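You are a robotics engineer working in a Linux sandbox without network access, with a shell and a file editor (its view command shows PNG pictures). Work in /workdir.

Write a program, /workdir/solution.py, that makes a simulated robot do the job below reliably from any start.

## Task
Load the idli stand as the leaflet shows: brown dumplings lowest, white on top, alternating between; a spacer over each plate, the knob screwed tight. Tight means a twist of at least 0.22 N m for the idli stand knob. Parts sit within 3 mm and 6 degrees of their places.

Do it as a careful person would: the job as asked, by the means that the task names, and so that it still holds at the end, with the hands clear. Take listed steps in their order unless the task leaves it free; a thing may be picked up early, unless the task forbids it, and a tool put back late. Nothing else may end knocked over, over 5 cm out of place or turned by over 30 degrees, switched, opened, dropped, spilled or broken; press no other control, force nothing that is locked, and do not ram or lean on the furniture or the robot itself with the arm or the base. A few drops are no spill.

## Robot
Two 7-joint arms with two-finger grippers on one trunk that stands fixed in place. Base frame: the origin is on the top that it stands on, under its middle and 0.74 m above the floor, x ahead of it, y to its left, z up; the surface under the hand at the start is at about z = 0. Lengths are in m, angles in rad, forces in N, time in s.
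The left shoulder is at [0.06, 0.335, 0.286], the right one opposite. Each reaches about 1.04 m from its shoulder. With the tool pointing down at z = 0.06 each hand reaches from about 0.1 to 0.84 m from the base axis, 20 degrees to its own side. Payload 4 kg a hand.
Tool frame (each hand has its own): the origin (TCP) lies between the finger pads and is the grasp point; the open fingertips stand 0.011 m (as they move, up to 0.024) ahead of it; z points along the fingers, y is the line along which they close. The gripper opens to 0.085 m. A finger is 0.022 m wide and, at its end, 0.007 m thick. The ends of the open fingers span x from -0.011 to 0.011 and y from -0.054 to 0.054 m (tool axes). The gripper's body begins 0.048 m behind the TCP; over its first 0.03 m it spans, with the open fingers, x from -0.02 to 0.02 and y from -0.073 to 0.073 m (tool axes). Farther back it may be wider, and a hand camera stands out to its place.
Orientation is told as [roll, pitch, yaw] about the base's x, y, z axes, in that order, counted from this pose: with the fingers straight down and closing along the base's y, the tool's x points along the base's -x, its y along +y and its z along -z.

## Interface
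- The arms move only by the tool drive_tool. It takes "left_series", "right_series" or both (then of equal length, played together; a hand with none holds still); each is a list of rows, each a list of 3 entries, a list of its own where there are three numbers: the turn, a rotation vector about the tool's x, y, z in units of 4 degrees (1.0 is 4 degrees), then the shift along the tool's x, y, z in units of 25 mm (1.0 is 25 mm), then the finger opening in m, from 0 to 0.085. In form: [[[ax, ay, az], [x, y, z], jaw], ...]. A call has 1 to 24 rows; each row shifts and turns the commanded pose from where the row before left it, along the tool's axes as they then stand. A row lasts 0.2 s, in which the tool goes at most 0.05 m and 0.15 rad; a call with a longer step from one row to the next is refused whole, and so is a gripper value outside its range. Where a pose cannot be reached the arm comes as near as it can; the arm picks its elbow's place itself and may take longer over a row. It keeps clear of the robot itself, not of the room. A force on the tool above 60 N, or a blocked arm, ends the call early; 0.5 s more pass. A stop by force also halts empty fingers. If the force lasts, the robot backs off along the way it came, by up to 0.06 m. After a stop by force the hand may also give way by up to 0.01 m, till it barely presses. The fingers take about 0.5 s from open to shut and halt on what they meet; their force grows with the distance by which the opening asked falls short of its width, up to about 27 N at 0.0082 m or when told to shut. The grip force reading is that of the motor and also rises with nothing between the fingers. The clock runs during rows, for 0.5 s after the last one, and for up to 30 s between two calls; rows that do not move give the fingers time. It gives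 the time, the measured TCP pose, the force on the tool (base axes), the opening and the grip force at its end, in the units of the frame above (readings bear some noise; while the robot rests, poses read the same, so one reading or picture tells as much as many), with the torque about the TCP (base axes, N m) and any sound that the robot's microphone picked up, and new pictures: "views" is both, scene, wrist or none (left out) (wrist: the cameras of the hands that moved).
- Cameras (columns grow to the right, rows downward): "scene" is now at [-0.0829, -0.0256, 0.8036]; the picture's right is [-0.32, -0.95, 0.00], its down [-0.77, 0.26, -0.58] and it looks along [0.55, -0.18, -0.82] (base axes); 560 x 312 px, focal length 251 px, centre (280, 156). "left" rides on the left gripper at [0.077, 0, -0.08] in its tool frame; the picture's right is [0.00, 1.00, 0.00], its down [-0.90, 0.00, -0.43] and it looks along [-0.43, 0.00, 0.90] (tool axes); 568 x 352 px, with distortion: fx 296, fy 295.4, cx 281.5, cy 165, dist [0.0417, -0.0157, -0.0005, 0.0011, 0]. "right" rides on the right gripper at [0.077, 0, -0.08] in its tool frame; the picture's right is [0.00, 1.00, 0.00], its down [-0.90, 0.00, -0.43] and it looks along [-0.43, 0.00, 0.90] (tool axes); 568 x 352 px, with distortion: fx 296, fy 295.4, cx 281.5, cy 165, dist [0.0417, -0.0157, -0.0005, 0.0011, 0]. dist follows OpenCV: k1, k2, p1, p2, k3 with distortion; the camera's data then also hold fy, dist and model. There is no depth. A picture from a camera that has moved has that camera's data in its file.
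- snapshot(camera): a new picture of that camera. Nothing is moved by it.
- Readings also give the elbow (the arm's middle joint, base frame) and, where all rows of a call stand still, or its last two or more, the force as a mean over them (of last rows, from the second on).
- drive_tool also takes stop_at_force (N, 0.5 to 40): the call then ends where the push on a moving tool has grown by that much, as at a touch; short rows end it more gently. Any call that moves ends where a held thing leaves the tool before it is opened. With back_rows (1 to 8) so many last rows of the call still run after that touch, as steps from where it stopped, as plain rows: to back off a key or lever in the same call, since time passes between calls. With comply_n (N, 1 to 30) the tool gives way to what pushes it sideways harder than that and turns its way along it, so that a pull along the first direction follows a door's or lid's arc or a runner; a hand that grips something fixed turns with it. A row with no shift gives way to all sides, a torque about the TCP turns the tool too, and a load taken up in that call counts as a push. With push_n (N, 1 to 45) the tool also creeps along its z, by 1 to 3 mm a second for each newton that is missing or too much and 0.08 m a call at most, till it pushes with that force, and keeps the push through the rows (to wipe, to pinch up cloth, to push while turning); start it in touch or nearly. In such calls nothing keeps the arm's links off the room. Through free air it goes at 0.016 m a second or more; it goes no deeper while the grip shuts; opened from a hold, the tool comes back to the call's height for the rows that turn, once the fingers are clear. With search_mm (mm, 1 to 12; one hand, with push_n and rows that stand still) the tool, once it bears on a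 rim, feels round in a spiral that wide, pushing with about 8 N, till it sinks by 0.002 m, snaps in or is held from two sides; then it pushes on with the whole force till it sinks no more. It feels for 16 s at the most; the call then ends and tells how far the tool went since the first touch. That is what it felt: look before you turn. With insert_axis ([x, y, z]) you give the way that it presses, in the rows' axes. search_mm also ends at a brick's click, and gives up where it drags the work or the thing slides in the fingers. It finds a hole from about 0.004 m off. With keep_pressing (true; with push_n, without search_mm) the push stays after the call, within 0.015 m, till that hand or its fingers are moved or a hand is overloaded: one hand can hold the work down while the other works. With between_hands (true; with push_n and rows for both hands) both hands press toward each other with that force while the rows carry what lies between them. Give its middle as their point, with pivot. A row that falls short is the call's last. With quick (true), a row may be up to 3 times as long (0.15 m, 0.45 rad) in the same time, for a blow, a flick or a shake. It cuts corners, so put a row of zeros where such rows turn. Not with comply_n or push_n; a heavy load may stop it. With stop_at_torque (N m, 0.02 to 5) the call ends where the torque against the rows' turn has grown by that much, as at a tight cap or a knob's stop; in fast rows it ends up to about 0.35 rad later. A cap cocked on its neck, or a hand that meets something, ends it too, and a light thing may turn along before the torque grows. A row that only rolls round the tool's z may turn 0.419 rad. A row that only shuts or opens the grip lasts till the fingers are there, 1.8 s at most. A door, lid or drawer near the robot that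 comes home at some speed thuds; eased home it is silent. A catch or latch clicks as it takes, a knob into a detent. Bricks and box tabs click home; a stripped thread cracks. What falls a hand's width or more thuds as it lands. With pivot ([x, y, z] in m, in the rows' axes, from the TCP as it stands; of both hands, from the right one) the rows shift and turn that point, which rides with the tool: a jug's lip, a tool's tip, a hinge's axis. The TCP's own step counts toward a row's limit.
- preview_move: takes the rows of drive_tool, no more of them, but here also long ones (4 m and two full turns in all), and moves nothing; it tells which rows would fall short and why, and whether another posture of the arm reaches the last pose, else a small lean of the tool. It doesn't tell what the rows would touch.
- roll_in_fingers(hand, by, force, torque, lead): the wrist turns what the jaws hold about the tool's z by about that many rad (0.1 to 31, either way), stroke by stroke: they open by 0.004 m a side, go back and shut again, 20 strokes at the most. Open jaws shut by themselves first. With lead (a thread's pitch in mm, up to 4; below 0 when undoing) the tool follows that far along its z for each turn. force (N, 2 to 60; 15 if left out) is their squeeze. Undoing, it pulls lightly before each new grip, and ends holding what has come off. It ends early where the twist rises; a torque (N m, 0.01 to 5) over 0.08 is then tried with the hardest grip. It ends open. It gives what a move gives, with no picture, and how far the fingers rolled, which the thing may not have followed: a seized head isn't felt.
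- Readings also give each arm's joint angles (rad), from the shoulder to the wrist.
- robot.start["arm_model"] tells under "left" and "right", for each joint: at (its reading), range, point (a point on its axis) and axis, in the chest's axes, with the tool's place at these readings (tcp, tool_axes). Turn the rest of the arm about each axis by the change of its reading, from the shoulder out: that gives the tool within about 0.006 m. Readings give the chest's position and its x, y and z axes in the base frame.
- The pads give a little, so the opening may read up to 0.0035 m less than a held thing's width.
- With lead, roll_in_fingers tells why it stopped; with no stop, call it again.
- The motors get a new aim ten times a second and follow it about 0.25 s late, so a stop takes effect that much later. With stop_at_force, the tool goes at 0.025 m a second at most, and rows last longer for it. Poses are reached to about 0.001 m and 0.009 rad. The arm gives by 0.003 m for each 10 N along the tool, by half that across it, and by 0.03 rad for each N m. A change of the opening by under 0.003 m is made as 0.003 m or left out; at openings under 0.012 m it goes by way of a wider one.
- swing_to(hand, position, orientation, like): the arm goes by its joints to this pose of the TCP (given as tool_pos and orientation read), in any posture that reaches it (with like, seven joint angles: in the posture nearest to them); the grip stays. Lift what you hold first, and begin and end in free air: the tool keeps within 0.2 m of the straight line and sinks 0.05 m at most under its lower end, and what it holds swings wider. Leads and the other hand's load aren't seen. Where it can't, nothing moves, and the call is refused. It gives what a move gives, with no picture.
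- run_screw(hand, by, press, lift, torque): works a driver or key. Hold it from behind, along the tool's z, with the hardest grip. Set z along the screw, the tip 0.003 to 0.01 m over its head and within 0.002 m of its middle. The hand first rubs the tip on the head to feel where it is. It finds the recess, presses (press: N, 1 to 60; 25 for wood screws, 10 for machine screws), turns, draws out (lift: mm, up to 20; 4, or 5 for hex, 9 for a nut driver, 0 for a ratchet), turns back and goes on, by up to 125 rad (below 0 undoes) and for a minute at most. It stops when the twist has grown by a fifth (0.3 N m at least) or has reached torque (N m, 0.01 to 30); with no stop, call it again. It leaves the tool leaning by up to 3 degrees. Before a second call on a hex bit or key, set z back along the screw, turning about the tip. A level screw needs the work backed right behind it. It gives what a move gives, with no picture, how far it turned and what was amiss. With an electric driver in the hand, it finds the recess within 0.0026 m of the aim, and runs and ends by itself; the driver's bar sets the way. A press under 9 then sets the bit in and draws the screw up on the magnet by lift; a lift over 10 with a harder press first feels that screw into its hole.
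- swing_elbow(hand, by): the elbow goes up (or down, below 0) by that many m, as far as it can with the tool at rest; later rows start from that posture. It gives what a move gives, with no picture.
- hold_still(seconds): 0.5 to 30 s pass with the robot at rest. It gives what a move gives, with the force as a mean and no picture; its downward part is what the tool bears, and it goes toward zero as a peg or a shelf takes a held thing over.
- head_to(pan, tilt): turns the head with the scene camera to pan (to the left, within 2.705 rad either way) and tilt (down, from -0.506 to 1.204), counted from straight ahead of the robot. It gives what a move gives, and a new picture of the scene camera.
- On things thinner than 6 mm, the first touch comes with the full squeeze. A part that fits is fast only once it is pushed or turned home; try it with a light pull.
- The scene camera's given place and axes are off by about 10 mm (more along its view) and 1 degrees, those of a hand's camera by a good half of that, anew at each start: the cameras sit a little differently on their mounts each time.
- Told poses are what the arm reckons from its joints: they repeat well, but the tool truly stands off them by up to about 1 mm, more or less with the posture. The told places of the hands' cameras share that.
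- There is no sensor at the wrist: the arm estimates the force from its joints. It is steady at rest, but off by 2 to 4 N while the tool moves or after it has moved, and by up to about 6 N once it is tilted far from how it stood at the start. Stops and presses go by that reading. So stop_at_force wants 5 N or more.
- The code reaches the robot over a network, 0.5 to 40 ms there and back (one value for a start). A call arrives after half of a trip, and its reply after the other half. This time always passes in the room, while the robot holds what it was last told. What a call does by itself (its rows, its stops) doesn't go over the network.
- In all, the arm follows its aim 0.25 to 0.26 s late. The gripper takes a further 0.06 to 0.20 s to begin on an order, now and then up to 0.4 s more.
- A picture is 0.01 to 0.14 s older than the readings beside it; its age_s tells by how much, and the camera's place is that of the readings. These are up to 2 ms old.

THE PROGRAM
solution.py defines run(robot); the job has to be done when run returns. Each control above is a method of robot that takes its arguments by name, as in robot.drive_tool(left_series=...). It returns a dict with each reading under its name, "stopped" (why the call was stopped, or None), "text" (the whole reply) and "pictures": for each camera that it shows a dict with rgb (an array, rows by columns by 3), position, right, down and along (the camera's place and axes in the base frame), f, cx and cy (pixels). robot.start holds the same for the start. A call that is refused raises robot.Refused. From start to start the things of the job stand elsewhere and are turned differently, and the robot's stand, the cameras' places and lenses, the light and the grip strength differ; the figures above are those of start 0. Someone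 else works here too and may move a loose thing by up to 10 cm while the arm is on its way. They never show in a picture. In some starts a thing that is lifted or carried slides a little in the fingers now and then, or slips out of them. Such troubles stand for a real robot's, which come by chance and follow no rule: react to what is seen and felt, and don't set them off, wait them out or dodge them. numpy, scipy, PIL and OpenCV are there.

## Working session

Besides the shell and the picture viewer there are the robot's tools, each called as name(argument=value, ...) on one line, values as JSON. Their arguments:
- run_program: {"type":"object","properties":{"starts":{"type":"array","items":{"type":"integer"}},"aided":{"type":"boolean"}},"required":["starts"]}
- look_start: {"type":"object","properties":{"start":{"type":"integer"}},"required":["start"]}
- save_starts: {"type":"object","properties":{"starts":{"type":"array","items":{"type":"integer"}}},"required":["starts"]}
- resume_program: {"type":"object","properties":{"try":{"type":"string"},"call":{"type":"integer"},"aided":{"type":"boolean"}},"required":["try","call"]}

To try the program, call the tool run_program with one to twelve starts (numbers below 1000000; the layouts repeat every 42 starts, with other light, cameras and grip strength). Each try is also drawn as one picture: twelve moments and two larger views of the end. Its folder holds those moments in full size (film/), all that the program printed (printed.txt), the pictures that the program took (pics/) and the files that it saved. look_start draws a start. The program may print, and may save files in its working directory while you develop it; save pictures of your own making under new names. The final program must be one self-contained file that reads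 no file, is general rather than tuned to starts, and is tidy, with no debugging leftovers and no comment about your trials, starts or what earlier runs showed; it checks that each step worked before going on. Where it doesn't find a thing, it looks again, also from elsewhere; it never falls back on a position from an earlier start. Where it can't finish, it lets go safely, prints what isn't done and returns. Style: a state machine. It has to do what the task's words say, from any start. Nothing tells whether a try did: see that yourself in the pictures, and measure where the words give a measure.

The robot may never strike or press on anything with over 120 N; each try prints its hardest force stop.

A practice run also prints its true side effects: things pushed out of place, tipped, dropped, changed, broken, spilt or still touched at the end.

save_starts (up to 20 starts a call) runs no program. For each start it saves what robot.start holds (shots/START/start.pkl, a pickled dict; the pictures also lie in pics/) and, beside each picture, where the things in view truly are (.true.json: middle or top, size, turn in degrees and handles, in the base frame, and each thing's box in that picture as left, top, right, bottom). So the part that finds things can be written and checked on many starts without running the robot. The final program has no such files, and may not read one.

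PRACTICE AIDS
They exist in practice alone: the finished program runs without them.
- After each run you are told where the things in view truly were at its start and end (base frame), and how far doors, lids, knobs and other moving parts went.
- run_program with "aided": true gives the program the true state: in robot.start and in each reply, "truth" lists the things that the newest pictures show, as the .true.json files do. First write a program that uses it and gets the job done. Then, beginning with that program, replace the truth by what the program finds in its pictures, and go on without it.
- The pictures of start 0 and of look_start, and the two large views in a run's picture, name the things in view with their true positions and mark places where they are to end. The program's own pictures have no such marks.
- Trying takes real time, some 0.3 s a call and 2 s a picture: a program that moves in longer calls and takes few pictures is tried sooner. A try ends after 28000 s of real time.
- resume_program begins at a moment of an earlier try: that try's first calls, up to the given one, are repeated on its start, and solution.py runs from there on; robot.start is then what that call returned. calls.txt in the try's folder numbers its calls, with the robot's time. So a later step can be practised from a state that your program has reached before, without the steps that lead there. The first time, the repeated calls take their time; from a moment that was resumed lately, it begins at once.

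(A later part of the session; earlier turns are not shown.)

```bash
cd /workdir; cat runs/060_start64/log.txt | cut -c1-200 | grep -v "^choose.*-> \(INSPECT\|SEARCH\)" | sed -n 22,120p
```

```text
thread [109] looks 15-14 t932 r126 plate/spacer [441.4 142.4 224.7]
check [117] looks 15-15 t932 r128 goal-truth [ 0.2 -0.2 -0. ] yaw-0.0 tilt0/0 top [ 0.2 -0.2 -0. ] yaw-0.0 tilt0/0
pick [118] looks 16-16 TROUBLE the spacer is not where it was []
recover [123] looks 17-16 t954 r137 
inspect [126] looks 17-19 t976 r151 spacer [219.4 101.7   9. ] [ 0.4 -0.3  0. ] tilt0/0
choose [134] looks 20-19 t976 r153 #11 spacer left lean 40/40 cost 2.1 from [219.4 101.7   0. ] to [440.2 157.8 136. ] -> PICK
   part err [ 0.5 -0.   0. ] tilt0/0
   hold 0.0216 21.3
   load 21 True before [-0.   0.6 -0.4] tilt0/0 after [-0.1  0.4 -0.4] tilt0/0 w 0.0216 22.1
carry [145] looks 21-21 t1006 r169 top err [ 0.2 -0.2 -0. ] yaw-0.0 tilt0/0
     * 149 drive_tool stopped in row 3 (left hand): the force on the tool changed by as much as w  [436.6 151.8 190.2] F [-0.3, -1.7, -1.5] Tz -0.08 w 0.0216 21.9
     * 154 drive_tool stopped in row 5 (left hand): the force on the tool changed by as much as w  [436.3 151.4 179.7] F [-1.1, 1.5, 1.4] Tz -0.08 w 0.0216 22.0
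     * 160 drive_tool stopped in row 6 (left hand): the force on the tool changed by as much as w  [436.1 151.7 179.7] F [0.3, 0.6, 1.0] Tz 0.05 w 0.0216 21.4
     * 167 drive_tool stopped in row 6 (left hand): the force on the tool changed by as much as w  [436.1 151.6 179.8] F [-0.5, 0.4, -0.6] Tz -0.02 w 0.0216 21.3
     * 175 drive_tool stopped in row 5 (left hand): the force on the tool changed by as much as w  [436.2 151.3 179.7] F [-0.3, -1.5, 0.7] Tz 0.06 w 0.0216 21.6
     * 182 drive_tool stopped in row 6 (left hand): the force on the tool changed by as much as w  [436.3 151.7 179.8] F [1.0, -0.7, 0.2] Tz 0.15 w 0.0216 21.4
     * 189 drive_tool stopped in row 3 (left hand): the force on the tool changed by as much as w  [436.4 149.8 190.9] F [0.0, -2.0, 1.0] Tz 0.14 w 0.0216 21.6
     * 192 drive_tool stopped in row 6 (left hand): the force on the tool changed by as much as w  [435.6 152.7 179.9] F [0.8, -0.9, 1.3] Tz 0.18 w 0.0216 21.8
     * 197 drive_tool stopped in row 6 (left hand): the force on the tool changed by as much as w  [435.4 152.3 179.8] F [0.0, -2.3, 0.6] Tz 0.12 w 0.0216 21.5
     * 205 drive_tool stopped in row 6 (left hand): the force on the tool changed by as much as w  [435.7 152.  179.8] F [-0.7, -1.7, -1.1] Tz -0.19 w 0.0216 21.5
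     * 211 drive_tool stopped in row 6 (left hand): the force on the tool changed by as much as w  [436.  152.  179.6] F [-0.7, -1.5, 1.3] Tz -0.07 w 0.0216 22.1
     * 217 drive_tool stopped in row 6 (left hand): the force on the tool changed by as much as w  [435.3 152.  179.5] F [1.6, -1.4, 1.4] Tz 0.07 w 0.0216 22.3
     * 223 drive_tool stopped in row 6 (left hand): the force on the tool changed by as much as w  [436.  152.  179.7] F [-0.8, 0.5, -0.5] Tz -0.06 w 0.0216 22.2
     * 229 drive_tool stopped in row 3 (left hand): the force on the tool changed by as much as w  [435.  151.1 190.6] F [1.2, -1.3, 0.8] Tz 0.18 w 0.0216 21.7
     * 234 drive_tool stopped in row 1 (left hand): the force on the tool changed by as much as w  [436.3 152.4 164.1] F [-0.4, 0.1, 0.8] Tz -0.04 w 0.0216 22.2
thread [147] looks 22-21 t1093 r239 plate/spacer [435.7 152.5 233.9]
check [237] looks 22-22 t1093 r241 goal-truth [1.5 0.5 0. ] tilt0/0 top [ 0.5  0.5 -0. ] yaw-0.3 tilt0/0
choose [238] looks 23-22 t1093 r243 #12 white dumpling left lean 0/0 cost 3.0 from [272.3 -44.4   4. ] to [430.4 203.4 112. ] -> PICK
   part err [ 0.6 -0.6 -0.5] tilt0/0
   hold 0.0344 0.6
   load 24 True before [ 0.5 -0.8  0.3] tilt0/0 after [ 0.9 -0.9 -0.3] tilt0/0 w 0.0344 0.2
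carry [250] looks 24-24 t1120 r257 top err [ 0.   0.2 -0. ] yaw-0.1 tilt0/0
   seen off [ 0.5 -0. ] 0.5 sup 0.96 shown 1.00 pleats 0.39
check [260] looks 26-26 t1128 r264 goal-truth [-0.1  0.1  0.5] tilt0/0 top [ 0.1  0.2 -0. ] yaw-0.2 tilt0/0 INWELL 0.4
   part err [ 0.   1.4 -1.5] tilt0/0
   hold 0.0356 21.6
tucked at [0.5 0.2 0. ] 0.09322626807428004
search [284] looks 28-30 t1188 r302 lacking [0, 0, 0, 0, 0]
inspect [290] looks 31-33 t1202 r314 dismissed knob [481.6 163.9 131.5] [ -8.4 -76.1 110.5] tilt0/0
search [297] looks 34-36 t1219 r328 lacking [0, 0, 0, 0, 0]
inspect [303] looks 37-39 t1236 r340 knob [490.3 239.8  19.5] [ 0.3 -0.2 -1.5] tilt0/0
choose [311] looks 40-39 t1236 r343 #13 stand left lean 47/47 cost 0.2 from [439.6 158.3   0. ] to [422.  115.8   0. ] -> PICK
   part err [ 1.5 -0.6  0. ] tilt0/0
   hold 0.0076 21.9
     * 321 drive_tool stopped in row 2 (left hand): the held thing left the tool; the commanded p  [425.2 124.3 190.4] F [-2.9, 2.7, -2.2] Tz 0.55 w 0.0 16.6
set_down [320] looks 41-40 TROUBLE the stand slipped []
   load 41 False before [-0.9 -2.6 53.4] tilt0/0 after [-0.9 -2.6 53.4] tilt0/0 w 0.0 16.3
recover [321] looks 41-41 t1264 r360 
inspect [324] looks 42-44 t1286 r374 knob [489.9 239.6  19.5] n/a
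choose [333] looks 45-44 t1286 r379 #13 stand left lean 47/47 cost 0.4 from [440.5 157.4   0. ] to [422.9 114.9   0. ] -> PICK
pick [333] looks 45-45 TROUBLE the way down to the stand has to be planned anew []
recover [337] looks 46-45 t1313 r391 
inspect [340] looks 46-48 t1333 r407 knob [490.  239.3  19.5] n/a
choose [347] looks 49-48 t1333 r407 #13 knob left lean 0/0 cost 0.9 from [490.  239.3   0. ] to [422.8 115.8 154. ] -> PICK
   part err [-1.  -0.9 -1.5] tilt0/0
   hold 0.0356 21.7
   load 50 True before [-0.6  0.6 -1.5] tilt0/0 after [-0.1  1.1 -0.4] tilt0/0 w 0.0356 21.9
carry [355] looks 50-50 t1354 r421 top err [ 0.6  0.2 -0. ] yaw0.1 tilt0/0
     * 366 drive_tool stopped in row 4 (left hand): the force on the tool changed by as much as w  [422.7 116.1 192.3] F [-0.7, 0.3, 2.0] Tz 0.08 w 0.0356 22.2
screw [359] looks 51-51 t1374 r443 2nd top err [-0.1  0.  -0. ] yaw0.0 tilt0/0
   hold 0.0351 21.4
   hold 0.0356 21.9
   hold 0.0356 21.6
   hold 0.0356 21.8
   hold 0.0356 21.6
   hold 0.0351 22.2
   hold 0.0356 21.7
   hold 0.0356 21.4
     * 427 drive_tool stopped in row 6 (left hand): the torque grew by the amount asked; the comm  [423.  115.9 185.2] F [-2.9, 1.2, -1.9] Tz 0.06 w 0.0356 21.3
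   hold 0.036 22.3
     * 433 drive_tool stopped in row 7 (left hand): the torque grew by the amount asked; the comm  [422.2 115.8 186.2] F [-1.7, 1.0, 0.0] Tz -0.09 w 0.0356 22.0
tighten [371] looks 52-51 t1526 r578 
check [436] looks 52-52 t1526 r581 goal-truth [ 1.3 -0.4 -1.5] tilt0/0 top [ 0.3 -0.4 -0. ] yaw0.2 tilt0/0
choose [437] looks 53-52 t1526 r581 #14 knob left lean 0/0 cost 0.9 from [489.  239.1   0. ] to [422.8 115.8 154. ] -> FINISH
finish [437] looks 53-52 t1535 r584 
```

```bash
cd /workdir; ls; wc -l src/*.py; cat dev/build.py; cat dev/w.py
```

```text
dev
pics
runs
shots
solution.py
src
start0
    88 src/a_head.py
   110 src/b_arm.py
    89 src/d_view.py
   122 src/e_room.py
   147 src/f_things.py
   365 src/f_when_seen.py
   166 src/g_plan.py
   397 src/h_world.py
   227 src/k_rig.py
   823 src/m_job.py
  2534 total
import glob,sys,os
core=''.join(open(f).read() for f in sorted(glob.glob('/workdir/src/*.py'))).rstrip()+'\n'
open('/workdir/dev/core.py','w').write(core)
extra=''.join('\n\n'+open('/workdir/dev/'+f).read() for f in sys.argv[1:] if f!='final')
extra+=f"\nRESUME={os.environ.get('RESUME','None')}\n" if 'w.py' in sys.argv else ''
if len(sys.argv)>1: open('/workdir/solution.py','w').write(core+extra)
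import pickle as _pk, time as _tm, traceback as _tb
_KINDS={'idli stand foot':STAND,'idli plate':PLATE,'brass spacer':SPACER,'ragi dumpling':BROWN,'rice dumpling':WHITE,'idli stand knob':KNOB}
def _thing(t):
    k=_KINDS[t['name']]; th=Thing(k,at_height(t['centre'],0 if k is STAND else t['centre'][2]-k.height/2),turn(2,np.radians(t['yaw']))); th.raw=t; return th
def run(robot):
    np.set_printoptions(precision=1,suppress=True,linewidth=200)
    log=open('log.txt','w',buffering=1); looks=[]; G={'truth':[],'state':'','calls':0}; t0=_tm.time()
    def L(*a): print(*a,file=log)
    def mm(v): return (np.asarray(v)*1e3).round(1)
    def err(th):
        c=[t for t in G['truth'] if t.kind is th.kind]
        if not c: return 'n/a'
        t=min(c,key=lambda t:np.linalg.norm(t.at-th.at))
        return f"{mm(th.at-t.at)}"+(f" yaw{wrap(th.yaw-t.yaw,np.pi/2)/DEG:.1f}" if th.kind is PLATE else '')+f" tilt{th.tilt/DEG:.0f}/{t.raw['tilt']}"
    class R:
        Refused=robot.Refused; start=robot.start
        def __getattr__(s,name):
            def f(**kw):
                r=getattr(robot,name)(**kw); G['calls']+=1
                if r.get('truth') is not None: G['truth']=[_thing(t) for t in r['truth'] if t['name'] in _KINDS]; G['raw']=r['truth']
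                x=[l[:100] for l in r.get('text','').split('\n') if 'heard' in l or 'went since' in l]
                if name=='swing_to' and np.linalg.norm(np.array(r[kw['hand']+'_tool_pos'])-kw['position'])>0.004: L('     swing off',G['calls'],mm(np.array(r[kw['hand']+'_tool_pos'])-kw['position']),np.round(kw['like'],2).tolist(),r[kw['hand']+'_joint angles'])
                if r.get('stopped') or x:
                    h=job.hand; L('     *',G['calls'],name,(r.get('stopped') or '')[:75],x or '',mm(r[h.side+'_tool_pos']),'F',r[h.side+'_ft_force'],'Tz',r[h.side+'_wrist_torque'][2],'w',r[h.side+'_width'],r[h.side+'_grasp_force'])
                return r
            return f
    job=Job(R()); W=job.world
    _look=Hand.look
    def look(h):
        v=_look(h); looks.append(dict(pic=v.picture,pose=h.pose,width=h.width,side=h.side,mount=h.mount,truth=G.get('raw'),state=G['state'],done=job.done,hidden=cv2.imencode('.png',v.hidden)[1],
            load=h.load and (h.load.kind.name,h.load.at.copy(),h.load.axes.copy()),things=[(t.kind.name,t.at.copy(),t.axes.copy(),t in W.stack) for t in W.things()]))
        looks[-1]['pic']=dict(v.picture,rgb=cv2.imencode('.png',v.rgb)[1]); return v
    Hand.look=look
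    _cl=Job.check_load
    def cl(s,v):
        a=s.hand.held; ok=_cl(s,v); L('   load',len(looks)-1,ok,'before',err(a),'after',err(s.hand.held),'w',s.hand.width,s.hand.reading('grasp_force')); return ok
    Job.check_load=cl
    _cal=globals()['calibrate']
    def cal(v,s):
        m,sc=_cal(v,s); L('   mount',(m[:3]/DEG).round(2).tolist(),mm(m[3:]),'scatter %.2f'%sc,[len(x.holes) for x in s]); return m,sc
    globals()['calibrate']=cal
    _th=Job.take_hold
    def th(h,k,*a):
        if job.plan and G['state']=='pick': L('   part err',err(job.plan.part))
        _th(h,k,*a); L('   hold',h.width,h.reading('grasp_force'))
    Job.take_hold=staticmethod(th)
    _lg=job.let_go
    def lg(o):
        if G['state']=='fill':
            T=[t for t in G['truth'] if t.kind is PLATE and abs(t.at[2]-W.top().at[2])<0.004]
            if T: G['well']=min((well_of(T[0],i) for i in range(4)),key=lambda w:gap(w,job.goal().at))
        _lg(o)
    job.let_go=lg
    _sg=job.sight_goal
    def sg(v):
        s=_sg(v)
        if s and s.thing.kind in DUMPLINGS: L('   seen off',mm(s.thing.at-job.goal().at)[:2],'%.1f'%(gap(s.thing.at,job.goal().at)*1e3),'sup %.2f shown %.2f pleats %.2f'%(s.support,s.shown,pleats(v,s.thing)))
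        return s
    job.sight_goal=sg
    def wrapstate(name):
        f=getattr(job,name)
        def g():
            G['state']=name; mir=len(W.mirages); n=len(looks); c=G['calls']
            if _tm.time()-t0>2700: raise RuntimeError('watchdog')
            try: r=f()
            except Trouble as e: L(f'{name} [{c}] looks {n}-{len(looks)-1} TROUBLE {e}',[(t.kind.name,mm(t.at).tolist(),t.raw['tilt']) for t in G['truth'] if t.raw['tilt']>2]); raise
            p=job.plan; x=''
            if name=='choose' and p: x=f'#{job.done} {p.part.kind.name} {p.side} lean {p.pick_lean/DEG:.0f}/{p.place_lean/DEG:.0f} cost {p.cost:.1f} from {mm(p.part.at)} to {mm(p.goal.at)} -> {r.name}'
            if name in('aim','carry','locate') and W.stand: x='top err '+err(W.top())
            if name=='inspect' and len(W.mirages)>mir: t=W.mirages[-1]; x=f'dismissed {t.kind.name} {mm(t.middle)} '+err(t)
            elif name=='inspect': t=W.loose[-1]; x=f'{t.kind.name} {mm(t.middle)} '+err(Thing(t.kind,t.middle-t.kind.waist*UP,t.axes))
            if name=='screw': x='2nd top err '+err(W.top())
            if name=='thread': x='plate/spacer '+str(mm(job.hand.pose[0]))
            if name=='check' and r is State.CHOOSE and W.stack:
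                t=W.stack[-1]; x='goal-truth '+err(t)+' top '+err(W.top())
                D=[d for d in G['truth'] if d.kind is t.kind and np.linalg.norm(d.at-t.at)<0.012]
                P=[q for q in G['truth'] if q.kind is PLATE and abs(q.at[2]-W.top().at[2])<0.004]
                if t.kind in DUMPLINGS and D and P: x+=f" INWELL {min(gap(D[0].at,well_of(P[0],i)) for i in range(4))*1e3:.1f}" 
            if name=='survey': x=f'table {mm(W.table.centre)} {W.table.heading/DEG:.0f} leaflet {mm(W.leaflet.centre)} tray {mm(W.tray.centre)} {W.tray.heading/DEG:.0f}'
            if name=='search': x=f'lacking {[W.lacking(k) for k in SUPPLY]}'
            if x or name not in('pick','set_down','fill'): L(f'{name} [{c}] looks {n}-{len(looks)-1} t{job.rig.state["t"]:.0f} r{_tm.time()-t0:.0f}',x)
            return r
        setattr(job,name,g)
    for st in State:
        if st is not State.END: wrapstate(st.name.lower())
    if RESUME:
        import re
        run_,i,first,side,*more=RESUME; ls=_pk.load(open(f'/workdir/runs/{run_}/looks.pkl','rb')); l=ls[i]
        t=[x for x in open(f'/workdir/runs/{run_}/log.txt') if x.startswith('survey') and 'table' in x][-1]; log.write(t)
        n=[float(x) for x in re.findall(r'-?\d+\.?\d*',t.split('table')[1])]
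        W.table=Patch(np.array(n[:3])/1e3,n[3]*DEG,TABLE_SIZE); W.leaflet=Patch(np.array(n[4:7])/1e3,n[3]*DEG,np.array([LEAFLET_WIDTH,LEAFLET_DEPTH])); W.tray=Patch(np.array(n[7:10])/1e3,n[10]*DEG,TRAY_SIZE)
        W.choose_parking(); KK={k.name:k for k in(PLATE,SPACER,KNOB,BROWN,WHITE,STAND)}
        for nme,a,x,stk in l['things']:
            t=Thing(KK[nme],a,x,credit=2)
            if t.kind is STAND: W.stand=t
            else: (W.stack if stk else W.loose).append(t)
        for q in ls[:i+1]: job.rig.hands[q['side']].mount=q['mount']
        job.done=len(W.stack); job.hand=job.rig.hands[side]; job.unsure=first=='CHECK'
        def begin():
            for code in more: exec(code,dict(globals(),job=job,W=W,L=L,G=G,mm=mm))
            return State[first]
        job.survey=begin
    try: job.run()
    except Exception: print(_tb.format_exc()[-900:]); L(_tb.format_exc())
    finally: _pk.dump(looks,open('looks.pkl','wb'))
    print('tilted',[(t.kind.name,mm(t.at).tolist(),t.raw['tilt']) for t in G['truth'] if t.raw['tilt']>2])
    print('done',job.done,'troubles',job.troubles,'real',round(_tm.time()-t0))
```

```bash
cd /workdir; cat src/m_job.py
```

```text
# ---------------------------------------------------------------- the job

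@dataclass(frozen=True)
class Step:
    """One part of the leaflet's build."""
    kind: Kind
    tier: int
    well: int = 0

    def __str__(self):
        return "the knob" if self.kind is KNOB else f"{self.kind.name} of tier {self.tier + 1}"


FILLINGS = ((BROWN,) * 4, (BROWN, WHITE) * 2, (WHITE,) * 4)
RECIPE = [step for tier, filling in enumerate(FILLINGS) for step in (
    Step(PLATE, tier), Step(SPACER, tier), *(Step(kind, tier, well) for well, kind in enumerate(filling)))]
RECIPE.append(Step(KNOB, len(FILLINGS)))

MOST_TRIES, MOST_TROUBLES, MOST_TRANSFERS = 12, 60, 25
SNUG = (0.0018, 0.0026)     # how near to its well's middle a dumpling has to be seen: at first, after setbacks
SEAT_TWIST, PROOF_TWIST = 0.45, 0.33
STAND_SHIFTS = np.vstack([ring(radius, 0, 16) for radius in (0.02, 0.03, 0.04, 0.046)])

State = Enum("State", "SURVEY SEARCH LOCATE INSPECT CALIBRATE CHOOSE AIM PICK CARRY THREAD FILL SCREW TIGHTEN "
                      "CHECK RECOVER PUT_BACK SET_DOWN FINISH GIVE_UP END")


class Job:
    """The state machine. Each state is the method of that name, and returns the next state."""

    def __init__(self, robot):
        self.rig = Rig(robot)
        self.world = World({side: hand.arm for side, hand in self.rig.hands.items()})
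        self.hand = self.rig.hands["right"]     # the hand at work; the other one is parked
        self.plan = None                        # the transfer under way
        self.cut_off = []                       # (side, joints) of postures to which no way was found
        self.done = 0                           # steps of the recipe that are done
        self.tries = 0                          # setbacks at the present step
        self.fumbles = 0                        # setbacks with the part that is in the hand
        self.troubles = 0
        self.transfers = 0                      # parts that were moved to other places than the stand
        self.hints = []                         # where missing parts were last known to be
        self.searches = 0                       # searches that did not find every part
        self.written_off = 0                    # parts that the last search did not find
        self.unsure = False                     # whether a part went to the stand and has not been checked
        self.astray = False                     # whether the stand was missed at its place
        self.tight = False                      # whether the knob has borne the proof twist

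    def run(self):
        state = State.SURVEY
        while state is not State.END:
            try:
                state = getattr(self, state.name.lower())()
            except Trouble as trouble:
                print(f"{state.name}: {trouble}")
                self.tries += 1
                self.troubles += 1
                if state in (State.FINISH, State.GIVE_UP):
                    state = State.END
                elif self.tries > MOST_TRIES or self.troubles > MOST_TROUBLES:
                    state = State.GIVE_UP
                else:
                    state = State.RECOVER if self.world.tray else State.SURVEY

    # ------------------------------------------------------------ helpers

    def joints(self):
        return {side: hand.joints for side, hand in self.rig.hands.items()}

    def goal(self):
        """Where the present step's part belongs, by the latest look at the stand."""
        step, top = RECIPE[self.done], self.world.top()
        seat = at_height(top.at, COLLAR_TOP + TIER * step.tier)
        if step.kind is PLATE:
            first = self.world.stack[0] if self.world.stack else top
            return Thing(PLATE, seat, turn(2, first.yaw + 45 * DEG * step.tier))
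        if step.kind in DUMPLINGS:
            return Thing(step.kind, well_of(top, step.well))
        return Thing(step.kind, seat + HUB_TOP * UP * (step.kind is SPACER))

    def snug(self):
        return np.interp(self.tries, (0, 3), SNUG)

    def building(self):
        """Whether the transfer under way goes onto the stand, rather than to a spot on the table."""
        return self.world.on_stand(self.plan.goal)

    def follow(self, hand, goal, obstacles):
        """Swings a hand to a posture; False if there is no free way."""
        if travel_cost(hand.joints, goal) < 0.02:
            return True
        upright = hand.pose[1].T @ UP if hand.load else None
        stops = route(hand.arm, obstacles, hand.joints, goal, hand.balls(), upright)
        for joints in stops or []:
            hand.swing(joints)
        return stops is not None

    def park(self, hand):
        other, rest = self.rig.hands[opposite(hand.side)], self.world.parked[hand.side]
        if travel_cost(hand.joints, rest) > 0.3 and not self.follow(
                hand, rest, self.world.obstacles((other.side, other.joints))):
            raise Trouble(f"no free way to park the {hand.side} arm")

    def try_travel(self, side, joints):
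        """Makes this the hand at work and takes it to a posture; False if there is no free way."""
        self.park(self.rig.hands[opposite(side)])
        self.hand = self.rig.hands[side]
        return self.follow(self.hand, joints, self.world.around(side))

    def travel(self, side, joints):
        if not self.try_travel(side, joints):
            raise Trouble(f"no free way for the {side} arm")

    def reluctance(self, side):
        """A cost for changing to the other hand; a higher one if its camera has yet to be measured."""
        if side == self.hand.side:
            return 0.0
        return 1.5 if self.rig.hands[side].mount is None and self.hand.mount is not None else 0.5

    def tour(self, side, choices):
        """Pictures from some of these postures, each as unlike the earlier ones as can be."""
        choices = np.reshape(choices, (-1, 7))
        positions, axes = self.world.arms[side].forward(choices)[:2]
        traits = np.c_[axes[:, :, 0], 2 * axes[:, :, 2], 6 * positions]
        novelty = np.full(len(choices), 3.0)
        for _ in range(min(len(choices), 10)):
            best = np.argmax(novelty - 0.12 * travel_cost(choices, self.rig.hands[side].joints))
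            novelty = np.minimum(novelty, np.linalg.norm(traits - traits[best], axis=1))
            if self.try_travel(side, choices[best]):
                yield self.hand.look()

    def look_at(self, point, distance, sides=SIDES, leans=(20, 40, 60), part=None):
        """A picture of a point, by the hand that gets one most easily; None if neither does.

        With `part`, nothing may stand between the camera and that part.
        """
        options = []
        for side in sides:
            now = self.rig.hands[side].joints
            rated = [(cost + 0.3 * travel_cost(joints, now) + self.reluctance(side), side, joints)
                     for cost, joints in self.world.viewpoints(side, point, distance, leans)
                     if part is None or self.world.in_sight(side, joints, part)]
            options += sorted(rated, key=itemgetter(0))[:12:4]
        for _, side, joints in sorted(options, key=itemgetter(0)):
            if self.try_travel(side, joints):
                return self.hand.look()
        return None

    def aim_anew(self, goal):
        """Gives the held part another goal; False if the hand has no good way down to it."""
        world, hand, plan = self.world, self.hand, self.plan
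        headings = HEADINGS
        if world.keyed(goal):
            headings = plan.pick_heading + goal.yaw - plan.part.yaw + np.arange(4) * 90 * DEG
        rated = world.approaches(hand.side, goal, plan.place_lean, headings, world.around(hand.side))
        costs = finite(rated.cost + 0.3 * travel_cost(rated.joints, hand.joints)).ravel()
        if costs.min() < 7:
            plan.goal, plan.place_joints = goal, rated.joints.reshape(-1, 7)[costs.argmin()]
        return costs.min() < 7

    def observe(self, view):
        before = list(self.world.loose)
        self.world.observe(view)
        self.hints += [part.at for part in before if part not in self.world.loose]

    def forget(self, part):
        """Strikes a part off the list, so that it is looked for anew."""
        if part in self.world.loose:
            self.world.loose.remove(part)
        self.world.fallen |= part.upset or bool(self.world.plate_under(part))
        self.hints.append(part.at)

    def missing(self):
        return sum(max(self.world.lacking(kind), 0) for kind in SUPPLY) + (self.world.stand is None)

    # ------------------------------------------------------------ getting to know the table

    def survey(self):
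        """Finds the table, the leaflet and the tray, and gets both arms out of the way."""
        world = self.world
        views = [self.rig.masked(View(self.rig.robot.snapshot(camera="scene")["pictures"]["scene"]))]
        for hand in self.rig.hands.values():
            hand.move(at_height(hand.pose[0], 0.45), step=0.04)
        views += [self.rig.look_from_head(pan, 0.95) for pan in (-0.7, 0.7, 0.0)]
        world.table, world.leaflet = find_leaflet(views, find_table(views))
        world.choose_parking()
        tray = find_tray(views, world.table.centre, 0.7, 0.006)
        view = self.look_at(world.leaflet.world((0, -LEAFLET_DEPTH / 2, 0)), 0.42)
        if view:
            rough, world.leaflet = world.leaflet, refine_leaflet([view], world.leaflet)
            world.table = Patch(world.table.centre + world.leaflet.centre - rough.centre,
                                world.leaflet.heading, TABLE_SIZE)
        self.look_at_tray(tray.centre)
        return State.SEARCH

    def look_at_tray(self, around):
        view = self.look_at(around, 0.40)
        if view is None:
            raise Trouble("neither hand can look at the tray")
        self.world.tray = find_tray([view], around, 0.24, 0.002)
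        self.observe(view)

    def search(self):
        """Looks over the table, closer and from elsewhere each round, until no part is missing."""
        world, hints = self.world, []
        if world.lacking(BROWN) + world.lacking(WHITE) > 0 and any(world.tray.inset(hint) > 0 for hint in self.hints):
            self.look_at_tray(world.tray.centre)
        for hint in reversed(self.hints):
            if len(hints) < 3 and all(gap(hint, other) > 0.08 for other in hints):
                hints.append(at_height(hint, 0))
        looks = [(hint, distance, None) for distance in (0.30, 0.40) for hint in hints]
        if world.fallen and world.stack:    # under the rim of the plates
            looks += [(point, 0.25, Thing(SPACER, point))
                      for point in world.stand.at + ring(PLATE.radius - 0.004, 0, 4, self.searches)]
        aside = 0.06 * min(self.searches, 1) * flat(2.4 * self.searches)
        for distance, columns, rows in ((0.40, (0, -0.3, 0.3), (0.08, -0.18)),
                                        (0.32, (-0.12, 0.12, -0.36, 0.36, -0.56, 0.56), (0.14, -0.08, -0.3))):
            looks += [(world.table.world((x, y, 0)) + aside, distance, None) for x in columns for y in rows]
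        for point, distance, part in looks:
            if not self.missing():
                break
            view = self.look_at(point, distance, part=part)
            if view:
                self.observe(view)
        self.hints, self.written_off = [], self.missing()
        self.searches += self.written_off > 0
        if world.stand is None or not self.candidates():
            world.fallen, world.mirages = world.stand is not None, []
            raise Trouble(f"nothing found for {RECIPE[self.done]}" if world.stand else "the stand is not found")
        return State.CHOOSE

    def locate(self):
        """Looks for the stand round its last place."""
        world = self.world
        for distance, leans in ((0.42, (20, 40, 60)), (0.34, (20, 40, 60)), (0.48, (0, 20))):
            view = self.look_at(world.top().at, distance, leans=leans)
            if view and world.follow_stand(view):
                self.astray = False
                return State.CHOOSE
        raise Trouble("the stand is not found")

    def inspect(self):
        """Looks at a part that has fallen from three sides, to learn how it lies."""
        world = self.world
        guess = next(part for part in world.loose if part.doubt)
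        first = next(filter(None, (self.look_at(guess.middle, distance, part=part)
                                   for part in (guess, None) for distance in (0.17, 0.28))), None)
        side, part = self.hand.side, None
        if first:
            choices = [joints for cost, joints in world.viewpoints(side, guess.middle, 0.20, (-25, -15, 60))
                       if cost < 7 and world.in_sight(side, joints, guess)]
            part = attitude([first, *islice(self.tour(side, choices), 2)], guess)
        world.loose.remove(guess)
        if part is None:
            world.mirages.append(guess)
            self.hints.append(guess.at)
        else:
            part.at[2] += world.floor(part) - part.bottom
            part.credit = 2
            world.loose.append(part)
        return State.CHOOSE

    def calibrate(self):
        """Measures how the camera sits on the hand, from several views of one plate."""
        world, side = self.world, self.plan.side
        offers = [(plate, [joints for distance in (0.19, 0.26, 0.37) for cost, joints in world.viewpoints(
            side, plate.middle, distance, (20, 42, 3)) if cost < 4])
            for plate in world.loose + [world.top()] if plate.kind is PLATE]
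        offers = sorted((offer for offer in offers if len(offer[1]) >= 6),
                        key=lambda offer: len(offer[1]) / (3 if offer[0] in world.stack else 1), reverse=True)
        if not offers:
            raise Trouble(f"the {side} hand has no good view of a plate")
        plate, choices = offers[self.tries % len(offers)]
        views, sightings = [], []
        for view in self.tour(side, choices):
            guess = Thing(PLATE, plate.at, sightings[0].thing.axes) if sightings else plate
            sighting = find_near(view, guess, STACKED, lambda s: recognised(s) and len(s.holes) >= 6)
            if sighting is None or gap(sighting.thing.at, plate.at) > 0.025:
                self.observe(view)
                if plate not in world.things():
                    raise Trouble("the plate to measure the camera by is not where it was")
            else:
                views.append(view)
                sightings.append(sighting)
            if len(views) == 7:
                break
        if len(views) < 4:
            raise Trouble("the plate's holes do not show well enough")
        sightings[0].thing = Thing(PLATE, at_height(sightings[0].thing.at, plate.at[2]), turn(2, sightings[0].thing.yaw))
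        mount, scatter = calibrate(views, sightings)
        if scatter > 1.6:
            raise Trouble("the pictures of the plate disagree")
        self.hand.mount = mount
< truncated lines 295-510 >
...th - kind.width) > 0.004:
            return False
        along = turn(2, bearing((0, 0), hand.pose[1][:, 1]))
        shifts = {PLATE: (0.003, 0.003), SPACER: (0.002, 0), KNOB: (0.0007, 0.004)}.get(kind, (0.001, 0.002))
        ways = freedom((0.0005, *shifts), (0.05, 0.02, 0.02) if kind is PLATE else (), along)
        fits = [fit(hand.close_up(view.picture), hand.held, ways, reach) for reach in (0.003, 0.008)]
        near, far = (sighting.support if in_fingers(sighting) else 0.0 for sighting in fits)
        sighting, support = (fits[1], far) if not near or far > near + 0.12 else (fits[0], near)
        if not support or kind in DUMPLINGS and support < 0.8 and not hand.feels_load():
            return False
        hand.load = sighting.thing.seen_from(*hand.pose)
        return True

    def peek(self):
        """Looks past the held part, whether the stand is still where it was."""
        world, hand, top = self.world, self.hand, self.world.top()
        leans = self.plan.place_lean / DEG - np.array([15, 30] if hand.load.kind is PLATE else [0, 15])
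        options = [(cost + 0.3 * travel_cost(joints, hand.joints) + 0.6 * travel_cost(joints, self.plan.place_joints),
                    joints) for sight in PAST_LOAD for distance in (0.33, 0.40)
                   for cost, joints in world.viewpoints(hand.side, top.middle, distance, leans, sight, hand.balls())]
        for _ in range(2):
            if not options:
                break
            best = min(options, key=lambda option: option[0])[1]
            options = [option for option in options if travel_cost(option[1], best) > 0.5]
            if self.try_travel(hand.side, best):
                view = hand.look()
                view.cover(hand.held.place(1.05 * hand.held.skin(24)))
                self.astray = world.follow_stand(view, slack=0.009) is None
                if not self.astray:
                    break
        if self.astray:
            raise Trouble("the stand is not where it was")

    def carry(self):
        """Brings the part over its place, and looks at both."""
        hand, kind = self.hand, self.hand.load.kind
        if kind is STAND:
            return State.SET_DOWN
        if self.plan.part.upset and not hand.feels_load():
            raise Trouble(f"the {kind.name} slipped")
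        if self.building() and (kind is PLATE or self.astray):
            self.peek()
        if self.building() and gap(self.goal().at, self.plan.goal.at) > 0.008 and not self.aim_anew(self.goal()):
            return State.PUT_BACK
        self.travel(hand.side, self.plan.place_joints)
        if self.plan.goal.doubt:
            return State.SET_DOWN
        self.unsure = self.building()
        if kind is KNOB and self.building():
            hand.roll(np.pi - hand.roll_left(-1))
        view = hand.look()
        if not self.check_load(view):
            raise Trouble(f"the {kind.name} does not sit in the fingers as it did")
        if not self.building():
            return State.SET_DOWN
        if kind is not PLATE:
            view.cover(hand.held.place(1.1 * hand.held.skin(24)))
            self.expect_stand(view)
        return State.SCREW if kind is KNOB else State.FILL if kind in DUMPLINGS else State.THREAD

    def present(self, goal, z, **options):
        """Holds the part level over a goal, with its base at height z."""
        hand, part = self.hand, self.hand.held
        axes = Rotation.align_vectors([UP], [part.axes[:, 2]])[0].as_matrix() @ hand.pose[1]
        if self.world.keyed(goal):
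            axes = turn(2, wrap(goal.yaw - hand.load.carried_to(np.zeros(3), axes).yaw, 90 * DEG)) @ axes
        hand.reach(at_height(goal.at, z), axes, hand.load.at, **options)

    def headroom(self, goal):
        """How far the hand may go down, over a goal, till the held part or the fingers are just short of a touch."""
        hand = self.hand
        position, axes = hand.pose
        fingers = position[2] - finger_drop(goal.kind, np.arccos(min(-axes[2, 2], 1)))
        return min(hand.held.bottom - goal.at[2] - 0.002, fingers - self.world.deck(goal))

    def let_go(self, opening):
        """Opens the fingers and goes up from the part."""
        hand, part = self.hand, self.hand.held
        hand.load = None
        hand.grip(opening)
        self.withdraw(part)
        hand.grip(0.085)

    def feel_for_rod(self, goal):
        """Dabs the held part down, each time where the rod is likeliest, until it passes the rod's shoulder."""
        hand = self.hand
        offsets = level_grid((0, 0), 0.004, 0.00025)
        chance = 1 / (1 + (np.linalg.norm(offsets, axis=-1) / 0.0015) ** 2) ** 2
        for _ in range(24):
            best = offsets.reshape(-1, 3)[ndimage.gaussian_filter(chance, 1.5, mode="constant").argmax()]
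            self.present(Thing(goal.kind, goal.at + best, goal.axes), ROD_TOP + 0.005)
            hand.rise(-0.032, step=0.005, stop_at_force=5)
            miss = np.linalg.norm(offsets - at_height(hand.held.at - goal.at, 0), axis=-1)
            if hand.held.at[2] > (ROD_TOP + ROD_SHOULDER) / 2:
                chance *= 1 - 0.9 * np.exp(-(miss / 0.0012) ** 4)
            else:
                chance *= (1 - 0.85 * np.exp(-(miss / 0.0006) ** 4)) * (0.05 + np.exp(-(miss / 0.0018) ** 4))
                if hand.held.at[2] > ROD_SHOULDER - 0.007:
                    hand.nudge_down(8)
                if hand.held.at[2] < ROD_SHOULDER - 0.007:
                    return
            hand.rise(ROD_TOP + 0.005 - hand.held.at[2])
        raise Trouble(f"the {goal.kind.name} does not find the rod")

    def thread(self):
        """Lowers a plate or a spacer down the rod until it rests."""
        hand, goal = self.hand, self.goal()
        self.feel_for_rod(goal)
        for _ in range(5):
            hand.rise(goal.at[2] - 0.006 - hand.held.at[2], step=0.006, stop_at_force=6)
            stuck_at = hand.held.at[2]
            if stuck_at < goal.at[2] + 0.003:
                break
            hand.nudge_down(10)
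            if hand.held.at[2] > stuck_at - 0.003:
                if stuck_at < goal.at[2] + 0.009:
                    break
                hand.rise(0.004)
        else:
            raise Trouble(f"the {goal.kind.name} does not go down the rod")
        self.let_go(goal.kind.clear)
        return State.CHECK

    def fill(self):
        """Puts a dumpling into its well, after a close look at the plate."""
        hand, goal, top = self.hand, self.goal(), self.world.top()
        self.present(goal, goal.at[2] + 0.025)
        view = hand.look()
        view.cover(hand.held.place(1.1 * hand.held.skin(24)))
        cover_rod(view, self.world.stand)
        sighting = fit(view, top, STACKED, 0.003)
        if sighting and len(sighting.holes) >= 3:
            well = well_of(sighting.thing, RECIPE[self.done].well)
            if gap(well, goal.at) < 0.004:
                goal.at[:2] = well[:2]
        self.present(goal, hand.held.at[2] - self.headroom(goal), step=0.006, within=0.0005)
        self.let_go(0.044)
        return State.CHECK

    def screw(self):
        """Sets the knob on the rod and gives it the first turn, after which it has to bear a light pull.

        A second look, half a turn from the first one, evens out the camera's error.
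        """
        hand, first = self.hand, self.goal().at
        hand.roll(-hand.roll_left(-1))
        view = hand.look()
        view.cover(hand.held.place(1.1 * hand.held.skin(24)))
        self.expect_stand(view)
        middle = (first + self.goal().at) / 2
        if gap(first, middle) > 0.004:
            raise Trouble("the stand is not where it was")
        aside = 0.0015 * min(self.tries // 2, 1) * flat(2.4 * self.tries)
        self.present(Thing(KNOB, middle + aside), ROD_TOP + 0.006, within=0.0004)
        in_the_air = hand.bears
        hand.rise(-0.014, step=0.003, stop_at_force=6)
        hand.press_down(6)
        hand.roll(hand.roll_left(1), step=0.3, push_n=6)
        if not hand.is_held_down(in_the_air):
            raise Trouble("the knob did not catch the thread")
        hand.load = None
        return State.TIGHTEN

    def tighten(self):
        """Runs the knob down stroke by stroke, pressing the stand to the table, and proves it tight."""
        seat = self.goal().at + 0.004 * UP + grip_offset(KNOB, 0.0, 0.0)
        if np.linalg.norm(self.hand.pose[0] - seat) > 0.02:
            self.travel(self.plan.side, self.plan.place_joints)
            self.expect_stand(self.hand.look())
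            self.hand.reach(seat + 0.035 * UP)
        hand = self.hand

        def regrip(back):
            hand.move(hand.pose[0])
            hand.grip(KNOB.clear)
            if back:
                hand.roll(-hand.roll_left(-1))
            hand.reach(seat, tool_axes(bearing((0, 0), hand.pose[1][:, 0]), 0.0), within=0.001)
            self.take_hold(hand, KNOB)

        for number in range(14):
            regrip(back=True)
            if hand.roll(hand.roll_left(1), step=0.3, push_n=10 if number < 4 else 20, stop_at_torque=SEAT_TWIST):
                regrip(back=hand.roll_left(1) < 1.2)
                if hand.roll(min(hand.roll_left(1), 1.8), step=0.09, push_n=20, stop_at_torque=PROOF_TWIST):
                    break
        else:
            raise Trouble("the knob does not get tight")
        self.tight = True
        hand.grip(KNOB.clear)
        hand.rise(0.07)
        hand.grip(0.085)
        return State.CHECK

    def sight_goal(self, view):
        """The present step's part at its place in a picture, or None."""
        world, kind = self.world, RECIPE[self.done].kind
        if kind is PLATE:
            return world.follow_stand(view, self.goal())
        if world.follow_stand(view) is None:
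            return None
        if kind in DUMPLINGS:
            cover_rod(view, world.stand)
        goal = self.goal()
        if kind is KNOB and not self.tight:
            goal.at[2] += 0.004
        sighting = fit(view, goal, STANDING if kind in DUMPLINGS else STACKED, 0.006)
        return sighting if in_place(sighting, goal) else None

    def check(self):
        """Looks whether the present step's part sits in its place; from elsewhere too, if it does not show."""
        world, kind = self.world, RECIPE[self.done].kind
        fresh, self.unsure = self.unsure, False
        views = chain([self.hand.look()] if fresh else [],
                      (self.look_at(self.goal().at, distance, [self.hand.side], leans)
                       for distance, leans in ((0.22, (20, 40)), (0.28, (0, 40)), (0.40, (20, 40, 60)))))
        for view in filter(None, views):
            sighting = self.sight_goal(view)
            if sighting:
                break
        else:
            self.hints.append(world.stand.at)
            world.fallen = True
            raise Trouble(f"{RECIPE[self.done]} is not seen in its place")
        if kind is KNOB and not self.tight:
            self.unsure = True
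            return State.TIGHTEN
        part, goal = sighting.thing, self.goal()
        if kind in DUMPLINGS and fresh and (world.fallen or self.fumbles) and pleats(view, part) < 0.3:
            world.loose.append(Thing(kind, part.at, doubt=True))
            return State.CHOOSE
        if kind in DUMPLINGS and gap(part.at, goal.at) > self.snug() or world.keyed(goal) and (
                abs(wrap(part.yaw - goal.yaw, 90 * DEG)) > 3 * DEG):
            world.loose.append(Thing(kind, at_height(part.at, goal.at[2]), turn(2, part.yaw)))
            raise Trouble(f"{RECIPE[self.done]} has to be set right")
        world.stack.append(Thing(kind, goal.at, turn(2, part.yaw)))
        self.done, self.tries = self.done + 1, 0
        self.observe(view)
        return State.CHOOSE

    # ------------------------------------------------------------ when it goes otherwise

    def recover(self):
        """Gets the hand clear, and finds out whether it still has its part."""
        world, hand = self.world, self.hand
        hand.aim = hand.pose
        self.fumbles += 1
        if not hand.load:
            hand.grip(max(hand.opening, hand.width + 0.012) if hand.width < 0.07 else 0.085)
        near = world.stand and gap(hand.pose[0], world.stand.at) < 0.15
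        height = max((ROD_TOP + 0.07 if near else 0.12) - hand.pose[0][2], 0.01)
        if hand.rise(height, step=0.015, stop_at_force=10) and hand.load:
            self.let_go(hand.load.kind.clear)
        if hand.load and not self.check_load(hand.look()):
            self.fumbles += 1
            if not hand.feels_load():
                self.hints += [self.plan.part.at, hand.held.at]
                hand.load, world.fallen = None, True
        if hand.load:
            return State.CARRY if self.fumbles < 3 else State.PUT_BACK
        hand.grip(0.085)
        return State.CHECK if self.unsure else State.CHOOSE

    def put_back(self):
        """Takes a part that cannot go on to its goal to a free place, where it can be taken anew."""
        part = self.plan.part
        for point in self.world.free_spots(part, part.at, 30):
            goal = Thing(part.kind, point, doubt=bool(part.kind.rests))
            if self.aim_anew(goal) and self.try_travel(self.hand.side, self.plan.place_joints):
                self.unsure = False
                return State.SET_DOWN
        raise Trouble(f"there is no place to put the {part.kind.name} down")

    def set_down(self):
        """Puts the held part on the table or on the tray."""
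        world, hand, goal = self.world, self.hand, self.plan.goal
        if goal.doubt or goal.kind in DUMPLINGS:
            hand.reach(goal.at + 0.05 * UP, point=hand.load.middle, within=0.002)
            hand.rise(-self.headroom(goal), step=0.005, stop_at_force=6)
        else:
            above = 0.01 if goal.kind is STAND else 0.03
            self.present(goal, goal.at[2] + above)
            hand.rise(-above - 0.008, step=0.004, stop_at_force=5)
        self.let_go(goal.kind.clear)
        if goal.kind is STAND:
            world.shift_stand(world.stand.at, goal.at)
        else:
            goal.credit = 2
            world.loose.append(goal)
        self.observe(hand.look())
        self.transfers += 1
        return State.CHOOSE if self.transfers < MOST_TRANSFERS else State.GIVE_UP

    def finish(self):
        self.park(self.hand)
        print("The idli stand is loaded and its knob is tight.")
        return State.END

    def give_up(self):
        """Sets down what is in the hand, gets clear and tells what is left."""
        print(f"Not done: {RECIPE[self.done]} and the {len(RECIPE) - self.done - 1} steps after it.")
        hand = self.hand
        hand.aim = hand.pose
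        if hand.load:
            hand.rise(-hand.held.at[2], step=0.006, stop_at_force=5)
            hand.load = None
        hand.grip(min(hand.width + 0.02, 0.085))
        hand.move(at_height(hand.pose[0], max(hand.pose[0][2], ROD_TOP + 0.09)))
        return State.END


def run(robot):
    Job(robot).run()
```

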